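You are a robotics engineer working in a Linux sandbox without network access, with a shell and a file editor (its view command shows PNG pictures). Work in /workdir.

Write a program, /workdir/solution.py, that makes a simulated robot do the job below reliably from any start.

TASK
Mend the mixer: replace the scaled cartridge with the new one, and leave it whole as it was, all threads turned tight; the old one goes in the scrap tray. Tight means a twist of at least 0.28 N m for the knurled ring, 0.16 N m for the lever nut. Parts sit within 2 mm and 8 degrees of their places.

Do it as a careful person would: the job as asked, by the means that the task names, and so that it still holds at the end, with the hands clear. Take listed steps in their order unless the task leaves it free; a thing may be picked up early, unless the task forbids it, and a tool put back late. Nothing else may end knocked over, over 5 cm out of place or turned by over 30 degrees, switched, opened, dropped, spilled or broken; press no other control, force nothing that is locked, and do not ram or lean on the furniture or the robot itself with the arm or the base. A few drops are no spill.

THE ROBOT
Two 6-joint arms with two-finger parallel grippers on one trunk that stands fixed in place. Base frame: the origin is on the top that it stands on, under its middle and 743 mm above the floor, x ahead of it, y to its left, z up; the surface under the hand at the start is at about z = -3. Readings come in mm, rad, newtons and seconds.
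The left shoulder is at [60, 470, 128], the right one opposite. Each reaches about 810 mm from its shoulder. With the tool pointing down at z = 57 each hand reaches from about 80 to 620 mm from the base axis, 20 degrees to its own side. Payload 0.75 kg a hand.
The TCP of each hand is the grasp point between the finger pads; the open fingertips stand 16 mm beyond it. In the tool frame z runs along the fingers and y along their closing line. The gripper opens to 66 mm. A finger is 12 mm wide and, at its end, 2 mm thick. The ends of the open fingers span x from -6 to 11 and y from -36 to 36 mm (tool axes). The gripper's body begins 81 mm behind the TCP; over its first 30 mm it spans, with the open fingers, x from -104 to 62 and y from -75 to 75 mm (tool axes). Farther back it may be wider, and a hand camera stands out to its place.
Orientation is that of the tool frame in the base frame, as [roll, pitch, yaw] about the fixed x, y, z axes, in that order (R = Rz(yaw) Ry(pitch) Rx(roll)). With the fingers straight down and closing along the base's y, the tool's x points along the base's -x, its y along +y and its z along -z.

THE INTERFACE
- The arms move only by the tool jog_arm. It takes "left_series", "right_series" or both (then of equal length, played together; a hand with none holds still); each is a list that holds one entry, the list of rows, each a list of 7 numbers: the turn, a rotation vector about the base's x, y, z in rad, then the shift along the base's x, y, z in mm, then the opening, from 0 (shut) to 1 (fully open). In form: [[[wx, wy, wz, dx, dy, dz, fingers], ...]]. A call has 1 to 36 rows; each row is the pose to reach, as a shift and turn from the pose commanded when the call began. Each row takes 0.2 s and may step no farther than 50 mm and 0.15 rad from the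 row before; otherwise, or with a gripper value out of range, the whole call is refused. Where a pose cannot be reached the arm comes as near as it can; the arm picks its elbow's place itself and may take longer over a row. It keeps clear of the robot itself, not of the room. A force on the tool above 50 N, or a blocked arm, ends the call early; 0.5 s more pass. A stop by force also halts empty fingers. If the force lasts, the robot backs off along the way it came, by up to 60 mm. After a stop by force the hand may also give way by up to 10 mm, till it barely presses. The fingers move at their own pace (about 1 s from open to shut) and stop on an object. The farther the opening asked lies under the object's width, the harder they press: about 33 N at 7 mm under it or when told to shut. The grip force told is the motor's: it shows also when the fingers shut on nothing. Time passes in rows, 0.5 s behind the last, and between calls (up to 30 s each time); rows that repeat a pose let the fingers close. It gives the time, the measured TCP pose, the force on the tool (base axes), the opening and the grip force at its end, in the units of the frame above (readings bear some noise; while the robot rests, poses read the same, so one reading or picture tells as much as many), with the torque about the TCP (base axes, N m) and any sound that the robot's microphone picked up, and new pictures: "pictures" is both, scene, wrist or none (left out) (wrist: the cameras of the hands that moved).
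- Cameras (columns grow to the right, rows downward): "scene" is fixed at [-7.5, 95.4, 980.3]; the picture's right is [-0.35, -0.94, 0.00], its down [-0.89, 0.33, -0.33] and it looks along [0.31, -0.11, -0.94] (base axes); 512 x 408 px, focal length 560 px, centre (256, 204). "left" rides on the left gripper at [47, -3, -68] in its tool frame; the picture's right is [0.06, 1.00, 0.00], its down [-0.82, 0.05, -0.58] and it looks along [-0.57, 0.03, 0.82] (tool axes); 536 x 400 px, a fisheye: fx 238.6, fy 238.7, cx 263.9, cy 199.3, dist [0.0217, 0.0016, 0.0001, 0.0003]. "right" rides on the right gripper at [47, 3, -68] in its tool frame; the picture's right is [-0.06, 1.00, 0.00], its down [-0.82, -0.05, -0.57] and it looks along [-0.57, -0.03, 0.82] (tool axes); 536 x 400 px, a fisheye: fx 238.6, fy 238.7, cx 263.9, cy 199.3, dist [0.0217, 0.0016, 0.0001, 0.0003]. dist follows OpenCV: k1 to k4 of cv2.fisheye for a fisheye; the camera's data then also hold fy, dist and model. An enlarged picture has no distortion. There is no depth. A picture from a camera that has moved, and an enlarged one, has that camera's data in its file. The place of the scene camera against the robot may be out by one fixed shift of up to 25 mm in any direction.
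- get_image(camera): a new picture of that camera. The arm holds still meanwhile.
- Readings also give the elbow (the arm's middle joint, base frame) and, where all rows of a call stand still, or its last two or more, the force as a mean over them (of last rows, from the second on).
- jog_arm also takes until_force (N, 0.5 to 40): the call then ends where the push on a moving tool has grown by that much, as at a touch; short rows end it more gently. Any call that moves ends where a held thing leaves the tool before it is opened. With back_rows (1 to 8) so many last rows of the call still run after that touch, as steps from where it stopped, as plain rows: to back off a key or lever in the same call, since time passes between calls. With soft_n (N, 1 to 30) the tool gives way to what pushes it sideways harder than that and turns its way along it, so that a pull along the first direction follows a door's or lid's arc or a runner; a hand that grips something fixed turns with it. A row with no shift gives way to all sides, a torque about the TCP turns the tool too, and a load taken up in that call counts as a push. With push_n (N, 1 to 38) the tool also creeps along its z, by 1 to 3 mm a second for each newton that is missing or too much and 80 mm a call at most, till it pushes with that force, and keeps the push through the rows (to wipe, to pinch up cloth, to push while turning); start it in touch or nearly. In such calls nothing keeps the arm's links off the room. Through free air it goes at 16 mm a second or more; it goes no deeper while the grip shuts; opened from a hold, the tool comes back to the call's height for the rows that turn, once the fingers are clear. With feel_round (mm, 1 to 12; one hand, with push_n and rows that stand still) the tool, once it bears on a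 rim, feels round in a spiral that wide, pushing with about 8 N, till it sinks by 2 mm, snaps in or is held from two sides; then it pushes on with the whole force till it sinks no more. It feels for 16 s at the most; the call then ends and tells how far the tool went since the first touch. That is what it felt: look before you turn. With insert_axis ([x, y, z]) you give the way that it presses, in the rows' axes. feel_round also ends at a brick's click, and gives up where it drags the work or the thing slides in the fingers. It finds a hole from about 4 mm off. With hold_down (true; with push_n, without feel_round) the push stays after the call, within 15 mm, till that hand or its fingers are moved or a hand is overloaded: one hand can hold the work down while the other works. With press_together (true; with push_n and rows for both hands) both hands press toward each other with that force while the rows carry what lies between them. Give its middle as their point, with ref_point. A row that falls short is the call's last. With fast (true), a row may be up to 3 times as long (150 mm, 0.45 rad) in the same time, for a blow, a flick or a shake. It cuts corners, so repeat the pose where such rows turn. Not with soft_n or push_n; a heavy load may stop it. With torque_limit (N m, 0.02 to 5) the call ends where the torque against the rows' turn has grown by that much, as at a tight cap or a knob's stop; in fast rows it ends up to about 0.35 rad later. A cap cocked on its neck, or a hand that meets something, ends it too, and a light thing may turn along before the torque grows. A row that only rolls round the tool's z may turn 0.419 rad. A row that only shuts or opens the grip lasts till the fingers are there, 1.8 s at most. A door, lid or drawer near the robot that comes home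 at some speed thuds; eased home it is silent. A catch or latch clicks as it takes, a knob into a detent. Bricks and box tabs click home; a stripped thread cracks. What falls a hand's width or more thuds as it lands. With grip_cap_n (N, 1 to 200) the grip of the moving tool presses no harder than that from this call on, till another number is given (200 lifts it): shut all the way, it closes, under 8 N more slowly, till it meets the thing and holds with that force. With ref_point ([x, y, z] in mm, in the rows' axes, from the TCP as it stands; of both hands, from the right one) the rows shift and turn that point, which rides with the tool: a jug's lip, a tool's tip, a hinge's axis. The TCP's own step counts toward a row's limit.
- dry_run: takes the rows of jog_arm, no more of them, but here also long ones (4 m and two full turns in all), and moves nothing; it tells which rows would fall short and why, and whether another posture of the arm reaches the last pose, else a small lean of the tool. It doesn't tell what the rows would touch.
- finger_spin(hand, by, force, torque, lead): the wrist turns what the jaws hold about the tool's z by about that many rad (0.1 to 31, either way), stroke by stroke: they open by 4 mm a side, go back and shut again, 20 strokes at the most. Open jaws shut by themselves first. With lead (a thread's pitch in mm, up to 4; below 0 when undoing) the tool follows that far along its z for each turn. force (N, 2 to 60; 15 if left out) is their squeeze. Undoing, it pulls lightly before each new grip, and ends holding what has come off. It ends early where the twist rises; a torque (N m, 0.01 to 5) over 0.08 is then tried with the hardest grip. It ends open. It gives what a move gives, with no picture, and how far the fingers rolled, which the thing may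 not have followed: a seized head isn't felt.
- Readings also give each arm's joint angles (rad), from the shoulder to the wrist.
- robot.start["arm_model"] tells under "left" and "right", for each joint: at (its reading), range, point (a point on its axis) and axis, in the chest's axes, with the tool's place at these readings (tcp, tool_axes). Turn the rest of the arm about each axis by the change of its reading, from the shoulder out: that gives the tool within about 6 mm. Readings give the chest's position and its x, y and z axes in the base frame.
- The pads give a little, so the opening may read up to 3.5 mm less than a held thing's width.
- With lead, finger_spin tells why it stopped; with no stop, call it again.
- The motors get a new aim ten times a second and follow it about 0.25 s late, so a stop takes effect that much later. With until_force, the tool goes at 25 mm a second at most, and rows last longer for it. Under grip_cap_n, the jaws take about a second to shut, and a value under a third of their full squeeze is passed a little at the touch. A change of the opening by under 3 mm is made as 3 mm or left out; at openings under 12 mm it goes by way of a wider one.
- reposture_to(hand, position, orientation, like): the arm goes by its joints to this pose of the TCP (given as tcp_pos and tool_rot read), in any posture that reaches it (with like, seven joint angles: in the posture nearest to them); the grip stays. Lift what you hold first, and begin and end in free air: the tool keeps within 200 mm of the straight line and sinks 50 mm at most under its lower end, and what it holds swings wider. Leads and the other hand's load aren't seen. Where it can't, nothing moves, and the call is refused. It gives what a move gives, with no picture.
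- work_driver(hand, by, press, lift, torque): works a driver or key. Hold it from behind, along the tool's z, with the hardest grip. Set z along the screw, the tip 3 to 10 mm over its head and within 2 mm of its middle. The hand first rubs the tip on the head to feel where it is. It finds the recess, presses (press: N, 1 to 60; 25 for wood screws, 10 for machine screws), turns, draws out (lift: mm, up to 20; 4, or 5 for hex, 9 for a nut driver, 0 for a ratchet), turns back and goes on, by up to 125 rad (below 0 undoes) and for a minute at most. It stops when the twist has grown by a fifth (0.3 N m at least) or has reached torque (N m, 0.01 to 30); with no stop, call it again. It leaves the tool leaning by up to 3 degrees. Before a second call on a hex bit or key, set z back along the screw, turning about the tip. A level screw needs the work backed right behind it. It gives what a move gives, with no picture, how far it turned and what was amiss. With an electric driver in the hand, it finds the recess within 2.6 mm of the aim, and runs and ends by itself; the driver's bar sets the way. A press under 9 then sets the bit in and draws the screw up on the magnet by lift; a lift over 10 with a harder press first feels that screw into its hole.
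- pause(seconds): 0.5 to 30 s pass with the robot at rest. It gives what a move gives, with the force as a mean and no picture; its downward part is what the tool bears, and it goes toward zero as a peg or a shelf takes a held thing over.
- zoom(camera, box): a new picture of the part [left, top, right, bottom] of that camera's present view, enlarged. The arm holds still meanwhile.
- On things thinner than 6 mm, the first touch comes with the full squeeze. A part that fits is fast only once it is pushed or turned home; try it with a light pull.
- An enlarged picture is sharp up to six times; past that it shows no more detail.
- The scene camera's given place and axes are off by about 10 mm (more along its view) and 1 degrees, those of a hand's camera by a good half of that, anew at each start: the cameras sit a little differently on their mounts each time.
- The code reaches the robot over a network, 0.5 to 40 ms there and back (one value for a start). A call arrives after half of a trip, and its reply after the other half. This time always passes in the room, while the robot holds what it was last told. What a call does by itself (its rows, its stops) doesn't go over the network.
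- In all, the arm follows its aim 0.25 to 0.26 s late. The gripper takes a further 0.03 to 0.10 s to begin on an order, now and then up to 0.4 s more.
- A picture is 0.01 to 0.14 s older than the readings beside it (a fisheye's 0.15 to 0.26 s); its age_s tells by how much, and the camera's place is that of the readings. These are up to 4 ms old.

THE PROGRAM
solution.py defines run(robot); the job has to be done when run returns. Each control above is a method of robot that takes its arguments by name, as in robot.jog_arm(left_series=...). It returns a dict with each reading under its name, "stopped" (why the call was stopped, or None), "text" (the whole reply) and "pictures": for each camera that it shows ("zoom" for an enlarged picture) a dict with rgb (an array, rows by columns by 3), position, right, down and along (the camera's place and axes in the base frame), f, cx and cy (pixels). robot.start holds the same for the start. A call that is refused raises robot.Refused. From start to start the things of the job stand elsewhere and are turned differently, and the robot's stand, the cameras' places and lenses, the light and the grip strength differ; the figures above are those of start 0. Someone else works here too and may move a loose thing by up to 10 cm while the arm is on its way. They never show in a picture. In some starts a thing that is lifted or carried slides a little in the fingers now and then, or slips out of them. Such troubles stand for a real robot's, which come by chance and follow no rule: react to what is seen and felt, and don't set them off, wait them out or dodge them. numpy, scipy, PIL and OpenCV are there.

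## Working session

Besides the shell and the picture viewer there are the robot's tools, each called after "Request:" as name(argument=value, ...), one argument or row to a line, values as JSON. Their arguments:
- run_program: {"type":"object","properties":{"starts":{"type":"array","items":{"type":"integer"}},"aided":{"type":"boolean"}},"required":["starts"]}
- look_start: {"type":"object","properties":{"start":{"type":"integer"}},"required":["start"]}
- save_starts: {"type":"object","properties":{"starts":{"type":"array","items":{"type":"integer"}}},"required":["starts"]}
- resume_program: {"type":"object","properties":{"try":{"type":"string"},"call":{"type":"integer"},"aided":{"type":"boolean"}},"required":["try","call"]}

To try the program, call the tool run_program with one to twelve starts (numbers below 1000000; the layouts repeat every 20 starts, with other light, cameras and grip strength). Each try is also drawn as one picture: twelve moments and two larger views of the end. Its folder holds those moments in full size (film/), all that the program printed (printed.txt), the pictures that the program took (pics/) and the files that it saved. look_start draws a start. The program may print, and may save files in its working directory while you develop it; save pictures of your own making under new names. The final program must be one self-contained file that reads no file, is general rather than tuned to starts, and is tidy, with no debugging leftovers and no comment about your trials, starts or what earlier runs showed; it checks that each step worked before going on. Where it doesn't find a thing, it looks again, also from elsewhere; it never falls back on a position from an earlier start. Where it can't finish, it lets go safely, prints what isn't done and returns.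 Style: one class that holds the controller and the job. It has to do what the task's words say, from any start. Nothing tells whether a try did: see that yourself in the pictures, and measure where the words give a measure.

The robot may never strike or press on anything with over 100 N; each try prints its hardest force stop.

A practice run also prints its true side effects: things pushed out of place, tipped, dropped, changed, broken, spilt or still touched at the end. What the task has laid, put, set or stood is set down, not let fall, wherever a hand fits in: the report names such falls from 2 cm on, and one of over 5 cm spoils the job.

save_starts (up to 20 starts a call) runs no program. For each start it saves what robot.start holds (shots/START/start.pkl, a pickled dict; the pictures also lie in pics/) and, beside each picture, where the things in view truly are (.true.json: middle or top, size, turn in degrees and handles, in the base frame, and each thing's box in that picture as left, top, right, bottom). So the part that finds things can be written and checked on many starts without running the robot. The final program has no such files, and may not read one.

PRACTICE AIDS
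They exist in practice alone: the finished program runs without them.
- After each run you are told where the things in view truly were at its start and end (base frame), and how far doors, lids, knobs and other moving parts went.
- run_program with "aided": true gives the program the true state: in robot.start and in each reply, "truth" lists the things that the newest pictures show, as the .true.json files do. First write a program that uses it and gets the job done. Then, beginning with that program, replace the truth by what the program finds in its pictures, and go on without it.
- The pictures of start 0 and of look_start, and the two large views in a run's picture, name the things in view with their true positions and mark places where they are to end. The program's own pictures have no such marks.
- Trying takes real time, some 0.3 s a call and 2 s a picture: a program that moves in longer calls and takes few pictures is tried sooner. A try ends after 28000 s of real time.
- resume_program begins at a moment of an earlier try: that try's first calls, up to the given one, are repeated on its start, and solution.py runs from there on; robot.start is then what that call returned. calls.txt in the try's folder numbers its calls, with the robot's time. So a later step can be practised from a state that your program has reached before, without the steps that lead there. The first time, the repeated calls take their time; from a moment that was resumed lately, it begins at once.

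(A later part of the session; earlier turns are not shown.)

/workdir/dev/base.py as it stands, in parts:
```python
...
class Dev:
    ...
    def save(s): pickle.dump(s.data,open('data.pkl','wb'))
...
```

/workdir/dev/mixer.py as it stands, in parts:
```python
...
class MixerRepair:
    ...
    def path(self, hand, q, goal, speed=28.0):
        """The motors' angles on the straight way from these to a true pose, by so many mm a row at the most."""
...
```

Request:
run_program(
  starts=[648,649,650,651,652,653,654,655,656,657,658,659],
)

```text
start 648: the program ran to its end; ended at 1314 s after 980 calls; force stops 0; side effects: none; picture: runs/058_start648/film.png
truly, at the start (base frame, mm): new cartridge middle [125.0, 25.0, 41.0], turned -89.0 degrees; mixer lever middle [191.0, 70.0, 138.0], turned -95.0 degrees; dome cover middle [223.0, 67.0, 116.0], turned -95.0 degrees; lever nut middle [223.0, 67.0, 152.0], turned 22.0 degrees; scrap tray top [274.0, -217.0, 2.0], turned -106.0 degrees; scrap tray middle [274.0, -217.0, 13.0], turned -106.0 degrees; leaflet middle [520.0, 152.0, 130.0], turned -108.0 degrees
truly, at the end (base frame, mm): new cartridge middle [224.0, 67.0, 111.0], turned -95.0 degrees; mixer lever middle [191.0, 70.0, 139.0], turned -96.0 degrees; dome cover middle [223.0, 67.0, 116.0], turned -50.0 degrees; lever nut middle [223.0, 67.0, 152.0], turned 88.0 degrees; scaled cartridge middle [276.0, -221.0, 45.0], turned -178.0 degrees; scrap tray top [274.0, -217.0, 2.0], turned -106.0 degrees; scrap tray middle [274.0, -217.0, 13.0], turned -106.0 degrees; leaflet middle [520.0, 152.0, 130.0], turned -108.0 degrees
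The mixer is whole again, with the new cartridge; the old one is in the scrap tray.

start 649: the program ran to its end; ended at 1342 s after 984 calls; force stops 0; side effects: none; picture: runs/058_start649/film.png
truly, at the start (base frame, mm): new cartridge middle [230.0, -69.0, 37.0], turned -25.0 degrees; mixer lever middle [253.0, 145.0, 134.0], turned -93.0 degrees; dome cover middle [285.0, 144.0, 113.0], turned -93.0 degrees; lever nut middle [285.0, 144.0, 149.0], turned 51.0 degrees; scrap tray top [343.0, -46.0, -2.0], turned -94.0 degrees; scrap tray middle [343.0, -46.0, 9.0], turned -94.0 degrees; leaflet middle [606.0, 133.0, 127.0], turned -80.0 degrees
truly, at the end (base frame, mm): new cartridge middle [286.0, 143.0, 107.0], turned -92.0 degrees; mixer lever middle [253.0, 145.0, 135.0], turned -93.0 degrees; knurled ring middle [285.0, 144.0, 104.0], turned -34.0 degrees; dome cover middle [285.0, 144.0, 113.0], turned 161.0 degrees; lever nut middle [285.0, 144.0, 148.0], turned 27.0 degrees; scaled cartridge middle [321.0, -74.0, 41.0], turned -56.0 degrees; scrap tray top [343.0, -46.0, -2.0], turned -94.0 degrees
The mixer is whole again, with the new cartridge; the old one is in the scrap tray.

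start 650: the program ran to its end; ended at 1253 s after 939 calls; force stops 0; side effects: none; picture: runs/058_start650/film.png
truly, at the start (base frame, mm): new cartridge middle [36.0, 125.0, 37.0], turned -148.0 degrees; mixer lever middle [190.0, 214.0, 134.0], turned -76.0 degrees; dome cover middle [222.0, 222.0, 112.0], turned -76.0 degrees; lever nut middle [222.0, 222.0, 148.0], turned -76.0 degrees; scrap tray top [148.0, -37.0, -2.0], turned 92.0 degrees; leaflet middle [527.0, 332.0, 126.0], turned -93.0 degrees
truly, at the end (base frame, mm): new cartridge middle [222.0, 222.0, 107.0], turned -74.0 degrees; mixer lever middle [191.0, 214.0, 134.0], turned -75.0 degrees; knurled ring middle [222.0, 222.0, 103.0], turned -90.0 degrees; dome cover middle [222.0, 222.0, 112.0], turned -135.0 degrees; lever nut middle [222.0, 222.0, 148.0], turned -103.0 degrees; scaled cartridge middle [143.0, -2.0, 41.0], turned -170.0 degrees; scrap tray top [149.0, -38.0, -2.0], turned 92.0 degrees; leaflet middle [527.0, 332.0, 126.0], turned -93.0 degrees
The mixer is whole again, with the new cartridge; the old one is in the scrap tray.

start 651: the program ran to its end; ended at 1406 s after 1014 calls; force stops 0; side effects: none; picture: runs/058_start651/film.png
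truly, at the start (base frame, mm): new cartridge middle [173.0, 14.0, 34.0], turned -91.0 degrees; mixer lever middle [264.0, 118.0, 130.0], turned -98.0 degrees; dome cover middle [297.0, 114.0, 110.0], turned -98.0 degrees; lever nut middle [297.0, 114.0, 146.0], turned -40.0 degrees; scrap tray top [405.0, -164.0, -5.0], turned -90.0 degrees
truly, at the end (base frame, mm): mixer lever middle [265.0, 119.0, 132.0], turned -99.0 degrees; dome cover middle [297.0, 114.0, 110.0], turned -94.0 degrees; lever nut middle [297.0, 114.0, 145.0], turned 88.0 degrees; scaled cartridge middle [400.0, -170.0, 38.0], turned -60.0 degrees; scrap tray top [405.0, -164.0, -5.0], turned -90.0 degrees; scrap tray middle [405.0, -164.0, 6.0], turned -90.0 degrees
The mixer is whole again, with the new cartridge; the old one is in the scrap tray.

start 652: the program ran to its end; ended at 1333 s after 1016 calls; force stops 0; side effects: none; picture: runs/058_start652/film.png
truly, at the start (base frame, mm): new cartridge middle [207.0, -22.0, 35.0], turned -133.0 degrees; mixer lever middle [274.0, 109.0, 130.0], turned -88.0 degrees; dome cover middle [307.0, 110.0, 110.0], turned -88.0 degrees; lever nut middle [307.0, 110.0, 147.0], turned -64.0 degrees; scrap tray top [339.0, -132.0, -5.0], turned -102.0 degrees; scrap tray middle [339.0, -132.0, 6.0], turned -102.0 degrees; leaflet middle [627.0, 28.0, 124.0], turned -95.0 degrees
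truly, at the end (base frame, mm): new cartridge middle [307.0, 110.0, 105.0], turned -89.0 degrees; mixer lever middle [274.0, 109.0, 132.0], turned -89.0 degrees; knurled ring middle [307.0, 110.0, 101.0], turned 14.0 degrees; dome cover middle [307.0, 110.0, 110.0], turned -94.0 degrees; lever nut middle [307.0, 110.0, 146.0], turned -31.0 degrees; scaled cartridge middle [334.0, -141.0, 39.0], turned -92.0 degrees; scrap tray top [339.0, -132.0, -5.0], turned -102.0 degrees
The mixer is whole again, with the new cartridge; the old one is in the scrap tray.

start 653: the program ran to its end; ended at 1370 s after 1025 calls; force stops 0; side effects: none; picture: runs/058_start653/film.png
truly, at the start (base frame, mm): new cartridge middle [325.0, 151.0, 42.0], turned -111.0 degrees; mixer lever middle [192.0, 145.0, 139.0], turned -92.0 degrees; dome cover middle [224.0, 144.0, 117.0], turned -92.0 degrees; lever nut middle [224.0, 144.0, 152.0], turned -92.0 degrees; scrap tray top [348.0, -108.0, 2.0], turned -65.0 degrees; leaflet middle [548.0, 231.0, 131.0], turned -96.0 degrees
truly, at the end (base frame, mm): new cartridge middle [224.0, 144.0, 112.0], turned -93.0 degrees; mixer lever middle [191.0, 145.0, 139.0], turned -92.0 degrees; knurled ring middle [224.0, 144.0, 108.0], turned 107.0 degrees; dome cover middle [224.0, 144.0, 117.0], turned -85.0 degrees; lever nut middle [224.0, 144.0, 152.0], turned -133.0 degrees; scaled cartridge middle [345.0, -107.0, 46.0], turned -89.0 degrees; scrap tray top [348.0, -108.0, 2.0], turned -65.0 degrees; leaflet middle [548.0, 231.0, 131.0], turned -96.0 degrees
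The mixer is whole again, with the new cartridge; the old one is in the scrap tray.

start 654: the program ran to its end; ended at 1266 s after 965 calls; force stops 0; side effects: none; picture: runs/058_start654/film.png
truly, at the start (base frame, mm): new cartridge middle [142.0, 8.0, 42.0], turned -67.0 degrees; mixer lever middle [213.0, 160.0, 138.0], turned -78.0 degrees; dome cover middle [245.0, 166.0, 118.0], turned -78.0 degrees; lever nut middle [245.0, 166.0, 154.0], turned -7.0 degrees; scrap tray top [272.0, -109.0, 3.0], turned -49.0 degrees; leaflet middle [579.0, 181.0, 132.0], turned -90.0 degrees
truly, at the end (base frame, mm): new cartridge middle [245.0, 166.0, 112.0], turned -79.0 degrees; mixer lever middle [213.0, 160.0, 140.0], turned -78.0 degrees; dome cover middle [245.0, 166.0, 118.0], turned -117.0 degrees; lever nut middle [245.0, 166.0, 153.0], turned 52.0 degrees; scaled cartridge middle [269.0, -110.0, 46.0], turned -92.0 degrees; scrap tray top [272.0, -109.0, 3.0], turned -49.0 degrees
The mixer is whole again, with the new cartridge; the old one is in the scrap tray.

start 655: the program ran to its end; ended at 1238 s after 908 calls; force stops 0; side effects: none; picture: runs/058_start655/film.png
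truly, at the start (base frame, mm): new cartridge middle [135.0, 14.0, 42.0], turned -41.0 degrees; mixer lever middle [277.0, 97.0, 138.0], turned -88.0 degrees; dome cover middle [309.0, 98.0, 117.0], turned -88.0 degrees; lever nut middle [309.0, 98.0, 153.0], turned -121.0 degrees; scrap tray top [388.0, -49.0, 2.0], turned 7.0 degrees; scrap tray middle [388.0, -49.0, 13.0], turned 7.0 degrees; leaflet middle [646.0, 50.0, 131.0], turned -83.0 degrees
truly, at the end (base frame, mm): new cartridge middle [309.0, 97.0, 112.0], turned -87.0 degrees; mixer lever middle [276.0, 96.0, 139.0], turned -87.0 degrees; knurled ring middle [309.0, 98.0, 108.0], turned 9.0 degrees; dome cover middle [309.0, 98.0, 117.0], turned 94.0 degrees; lever nut middle [309.0, 98.0, 152.0], turned 23.0 degrees; scaled cartridge middle [350.0, -76.0, 46.0], turned -99.0 degrees; scrap tray top [388.0, -49.0, 2.0], turned 7.0 degrees
The mixer is whole again, with the new cartridge; the old one is in the scrap tray.

start 656: the program ran to its end; ended at 1256 s after 921 calls; force stops 0; side effects: none; picture: runs/058_start656/film.png
truly, at the start (base frame, mm): new cartridge middle [111.0, 152.0, 38.0], turned 35.0 degrees; mixer lever middle [193.0, 66.0, 135.0], turned -78.0 degrees; dome cover middle [225.0, 73.0, 113.0], turned -78.0 degrees; lever nut middle [225.0, 73.0, 148.0], turned 4.0 degrees; scrap tray top [123.0, -163.0, -2.0], turned 96.0 degrees; leaflet middle [443.0, 191.0, 127.0], turned -86.0 degrees
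truly, at the end (base frame, mm): new cartridge middle [225.0, 72.0, 108.0], turned 101.0 degrees; mixer lever middle [193.0, 66.0, 135.0], turned -79.0 degrees; dome cover middle [225.0, 73.0, 113.0], turned 100.0 degrees; lever nut middle [225.0, 73.0, 148.0], turned -177.0 degrees; scaled cartridge middle [125.0, -159.0, 42.0], turned -176.0 degrees; scrap tray top [123.0, -163.0, -2.0], turned 96.0 degrees; leaflet middle [443.0, 191.0, 127.0], turned -86.0 degrees
The mixer is whole again, with the new cartridge; the old one is in the scrap tray.

start 657: the program ran to its end; ended at 1311 s after 983 calls; force stops 0; side effects: none; picture: runs/058_start657/film.png
truly, at the start (base frame, mm): new cartridge middle [147.0, -30.0, 37.0], turned -149.0 degrees; mixer lever middle [283.0, 133.0, 134.0], turned -85.0 degrees; dome cover middle [315.0, 136.0, 112.0], turned -85.0 degrees; lever nut middle [315.0, 136.0, 147.0], turned -85.0 degrees; scrap tray top [432.0, -88.0, -3.0], turned -86.0 degrees; leaflet middle [550.0, 269.0, 126.0], turned -81.0 degrees; scrap tray middle [432.0, -88.0, 8.0], turned -86.0 degrees
truly, at the end (base frame, mm): mixer lever middle [283.0, 132.0, 134.0], turned -84.0 degrees; knurled ring middle [315.0, 136.0, 103.0], turned 169.0 degrees; dome cover middle [315.0, 136.0, 112.0], turned -164.0 degrees; lever nut middle [315.0, 136.0, 147.0], turned -98.0 degrees; scaled cartridge middle [408.0, -121.0, 41.0], turned 67.0 degrees; scrap tray top [432.0, -88.0, -3.0], turned -86.0 degrees; leaflet middle [550.0, 269.0, 126.0], turned -81.0 degrees
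The mixer is whole again, with the new cartridge; the old one is in the scrap tray.

start 658: the program ran to its end; ended at 1385 s after 1018 calls; force stops 0; side effects: none; picture: runs/058_start658/film.png
truly, at the start (base frame, mm): new cartridge middle [120.0, -93.0, 37.0], turned -178.0 degrees; mixer lever middle [216.0, 96.0, 134.0], turned -93.0 degrees; dome cover middle [248.0, 94.0, 112.0], turned -93.0 degrees; lever nut middle [248.0, 94.0, 148.0], turned -93.0 degrees; scrap tray top [283.0, -221.0, -2.0], turned -77.0 degrees; scrap tray middle [283.0, -221.0, 9.0], turned -77.0 degrees; leaflet middle [576.0, 10.0, 126.0], turned -106.0 degrees
truly, at the end (base frame, mm): new cartridge middle [249.0, 94.0, 107.0], turned 87.0 degrees; mixer lever middle [216.0, 96.0, 134.0], turned -93.0 degrees; knurled ring middle [248.0, 94.0, 103.0], turned 80.0 degrees; dome cover middle [248.0, 94.0, 112.0], turned -92.0 degrees; lever nut middle [248.0, 94.0, 148.0], turned -113.0 degrees; scaled cartridge middle [274.0, -227.0, 41.0], turned -92.0 degrees; scrap tray top [283.0, -221.0, -2.0], turned -77.0 degrees; scrap tray middle [283.0, -221.0, 9.0], turned -77.0 degrees
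The mixer is whole again, with the new cartridge; the old one is in the scrap tray.

start 659: the program ran to its end; ended at 1379 s after 1016 calls; force stops 0; side effects: none; picture: runs/058_start659/film.png
truly, at the start (base frame, mm): new cartridge middle [161.0, 93.0, 39.0], turned -85.0 degrees; mixer lever middle [241.0, 110.0, 137.0], turned -102.0 degrees; dome cover middle [273.0, 103.0, 115.0], turned -102.0 degrees; lever nut middle [273.0, 103.0, 150.0], turned -102.0 degrees; scrap tray top [158.0, -83.0, 0.0], turned -150.0 degrees; leaflet middle [578.0, 94.0, 129.0], turned -82.0 degrees
truly, at the end (base frame, mm): new cartridge middle [272.0, 102.0, 109.0], turned -103.0 degrees; mixer lever middle [240.0, 109.0, 137.0], turned -103.0 degrees; knurled ring middle [273.0, 103.0, 106.0], turned -61.0 degrees; dome cover middle [273.0, 103.0, 115.0], turned -50.0 degrees; lever nut middle [273.0, 103.0, 150.0], turned -119.0 degrees; scaled cartridge middle [163.0, -74.0, 43.0], turned -124.0 degrees; scrap tray top [159.0, -82.0, 0.0], turned -150.0 degrees
The mixer is whole again, with the new cartridge; the old one is in the scrap tray.
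```

```bash
cd /workdir && ls; ls dev | tr '\n' ' '; echo; grep -rniE 'symmetr|half turn|180' --include='*.md' --include='*.txt' -l . 2>/dev/null | grep -v '^./runs' | head; for d in runs/058_*; do echo "== $d wide: $(grep get_image $d/calls.txt | tail -n +14 | awk '{printf "%s(%d) ", $1, $2}')"; done
```

```text
build.sh
dev
m.png
m1.png
m2.png
mont.py
pics
runs
shots
solution.py
src
start0
__pycache__ aimdata.py around.py around055.png base.py c_ctl_old.py drive.py driver.py ed.py exp_rec.py exp_tumble.py fallback_039.py final_055.py fits.pkl fits2.pkl fp.pkl harness.py heldstat.py lay.py mixer.py mixer_050.py mixer_054.py plot.py refit.py show.py sol_rec.py sol_spout.py src_041 summ.py t1.py t10.py t11.py t12.py t13.py t14.py t15.py t16.py t2.py t3.py t4.py t5.py t6.py t7.py t8.py t9.py t_crop.py t_cross.py t_face.py t_fp.py t_fp2.py t_fpv.py t_held.py t_ik.py t_lag.py t_lev.py t_one.py t_radial.py t_reg.py t_room.py t_tum.py t_wide.py t_yaw.py tum.py vis.py vv.py 
== runs/058_start648 wide: 179(270) 222(330) 264(394) 343(514) 400(588) 437(653) 453(672) 
== runs/058_start649 wide: 167(252) 209(312) 250(373) 316(476) 370(547) 406(613) 422(633) 441(673) 
== runs/058_start650 wide: 178(268) 223(333) 267(395) 330(496) 388(576) 403(595) 671(931) 
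== runs/058_start651 wide: 167(254) 212(321) 254(381) 319(482) 376(565) 417(638) 432(657) 514(788) 804(1159) 
== runs/058_start652 wide: 172(256) 220(323) 262(381) 328(479) 419(592) 454(656) 470(676) 757(1029) 
== runs/058_start653 wide: 192(277) 235(344) 276(403) 362(529) 417(601) 451(664) 466(683) 
== runs/058_start654 wide: 158(231) 205(300) 245(357) 320(469) 376(543) 411(605) 426(623) 
== runs/058_start655 wide: 164(243) 204(303) 252(374) 323(486) 379(557) 414(619) 429(638) 
== runs/058_start656 wide: 172(259) 215(325) 255(389) 319(491) 384(578) 418(639) 433(658) 
== runs/058_start657 wide: 185(275) 236(343) 276(406) 351(518) 408(594) 441(656) 455(673) 
== runs/058_start658 wide: 177(268) 217(331) 258(389) 336(507) 392(580) 428(646) 443(665) 470(712) 
== runs/058_start659 wide: 175(261) 217(329) 257(388) 330(501) 388(576) 423(640) 438(659) 460(709) 
```

View /workdir/runs/058_start656/film.png

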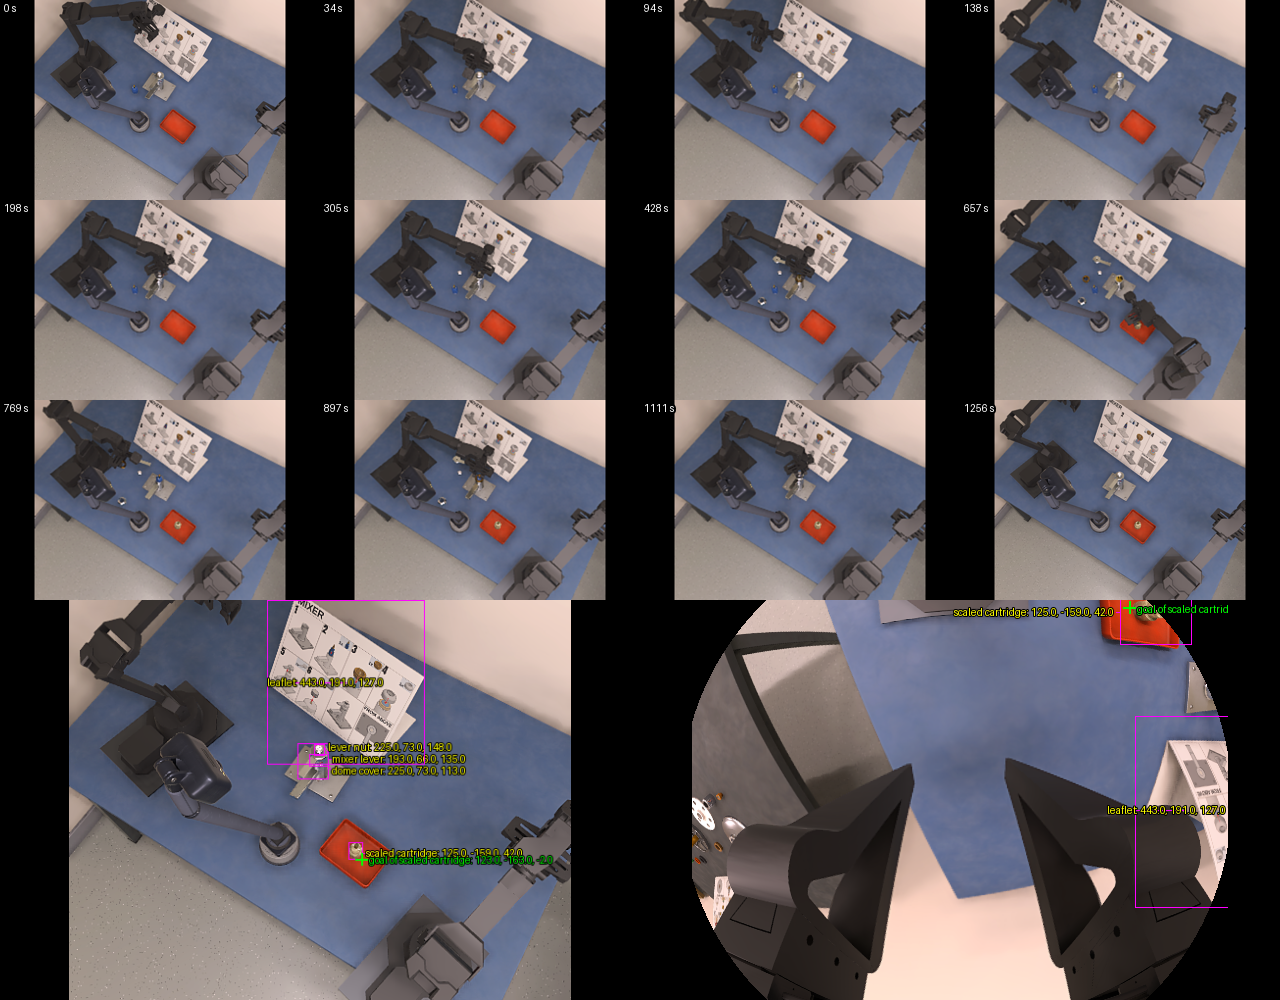

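```bash
cd /workdir && cat > dev/around.py <<'EOF'
import sys,glob,os
import numpy as np
from PIL import Image,ImageDraw
def files(s): return sorted(glob.glob(f'runs/058_start{s}/pics/*.png'),key=lambda f:int(os.path.basename(f).split('_')[0]))
def sheet(rows,name,W,H):
    im=Image.new('RGB',(W*max(len(f) for _,f in rows),H*len(rows)))
    for r,(s,fs) in enumerate(rows):
        for c,f in enumerate(fs):
            p=Image.open(f).convert('RGB');p.thumbnail((W-4,H-4));im.paste(p,(c*W,r*H))
            ImageDraw.Draw(im).text((c*W+3,r*H+3),f'{s} {os.path.basename(f)}',fill='yellow')
    im.save(name)
rows=[]
for s,j in ((650,-1),(651,-2),(651,-1),(652,-1)):
    fs=files(s);k=[i for i,f in enumerate(fs) if 'zoom' not in f and 'scene' not in f][j]
    rows.append((s,fs[k-4:k+2]))
sheet(rows,'dev/around058.png',300,230)
rows=[]
for s in (656,655,648):
    fs=files(s);k=[i for i,f in enumerate(fs) if 'zoom' not in f and 'scene' not in f][-1]
    rows.append((s,fs[k+1:k+4]))
sheet(rows,'dev/cart058.png',480,480)
EOF
python3 dev/around.py; for a in "650 671" "651 514" "651 804" "652 757"; do set -- $a; echo == $1 $2; sed -n "$(($2-20)),$(($2))p" runs/058_start$1/calls.txt | awk '{printf "%s:%s ", $2, $4}'; echo; done; ls runs | head -30 | tr '\n' ' '
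```

```text
== 650 671
903.7:jog_arm 904.8:jog_arm 905.9:jog_arm 907.0:jog_arm 908.1:jog_arm 909.2:jog_arm 910.4:jog_arm 911.5:jog_arm 912.6:jog_arm 913.9:jog_arm 915.4:jog_arm 916.9:jog_arm 919.5:jog_arm 922.2:jog_arm 923.2:pause 923.2:zoom 924.4:jog_arm 928.2:jog_arm 930.3:jog_arm 931.3:pause 931.3:get_image 
== 651 514
754.8:pause 754.8:zoom 758.5:jog_arm 759.5:pause 759.6:zoom 761.6:jog_arm 762.8:jog_arm 763.9:jog_arm 765.0:jog_arm 766.2:jog_arm 767.5:jog_arm 768.8:jog_arm 771.2:jog_arm 772.3:jog_arm 776.0:jog_arm 778.0:jog_arm 781.7:jog_arm 784.9:jog_arm 787.4:jog_arm 788.5:pause 788.5:get_image 
== 651 804
1131.6:jog_arm 1132.7:jog_arm 1133.8:jog_arm 1135.0:jog_arm 1136.1:jog_arm 1137.3:jog_arm 1138.4:jog_arm 1139.5:jog_arm 1140.7:jog_arm 1142.0:jog_arm 1143.2:jog_arm 1144.3:jog_arm 1146.7:jog_arm 1149.6:jog_arm 1150.6:pause 1150.7:zoom 1152.9:jog_arm 1157.0:jog_arm 1158.7:jog_arm 1159.8:pause 1159.8:get_image 
== 652 757
1002.8:jog_arm 1004.0:jog_arm 1005.1:jog_arm 1006.2:jog_arm 1007.3:jog_arm 1008.5:jog_arm 1009.6:jog_arm 1010.7:jog_arm 1011.8:jog_arm 1013.0:jog_arm 1014.3:jog_arm 1015.6:jog_arm 1016.9:jog_arm 1019.5:jog_arm 1022.2:jog_arm 1023.2:pause 1023.2:zoom 1024.4:jog_arm 1028.2:jog_arm 1029.2:pause 1029.2:get_image 
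002_start0 003_start0 004_start0 004_start6 005_start0 005_start1 005_start5 006_start5 006_start6 007_start5 008_start5 009_start5 010_start5 011_start5 012_start5 013_start5 014_start5 015_start5 016_start5 017_start5 017_start6 018_start5 019_start5 020_start5 021_start5 022_start5 023_start5 024_start5 025_start5 026_start0 
```

View /workdir/dev/cart058.png

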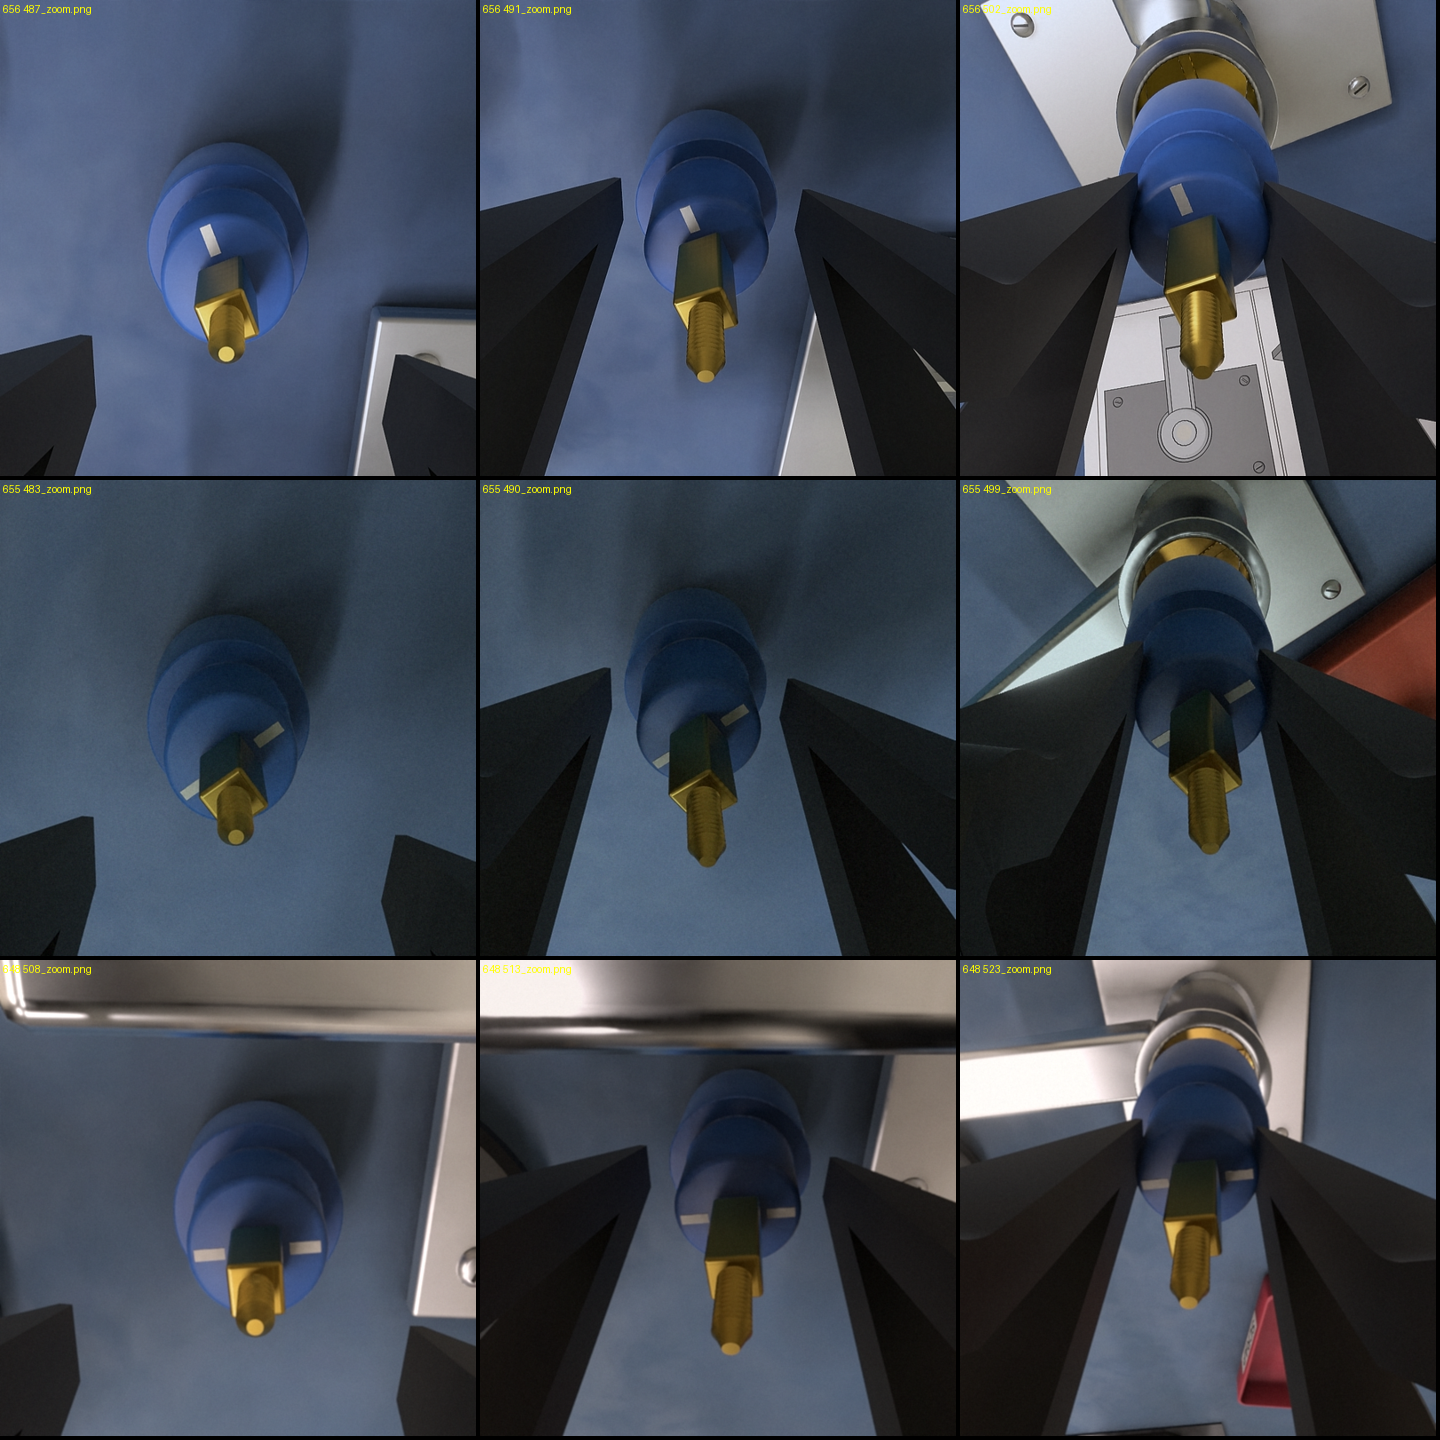

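View /workdir/dev/around058.png

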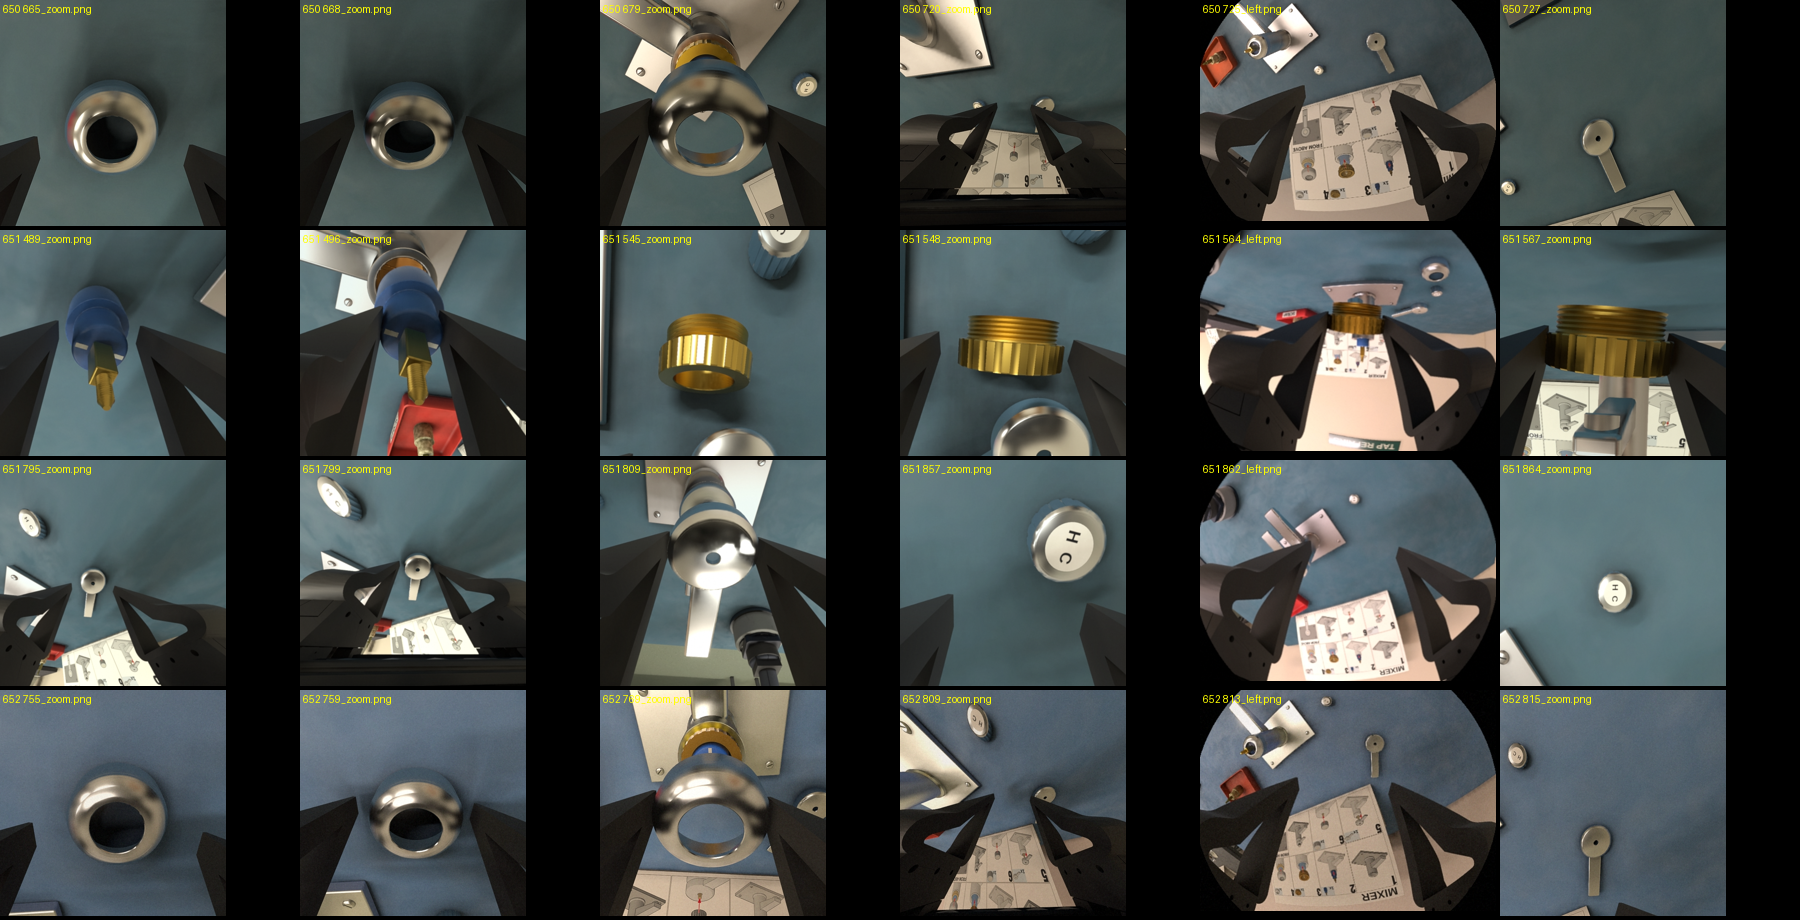

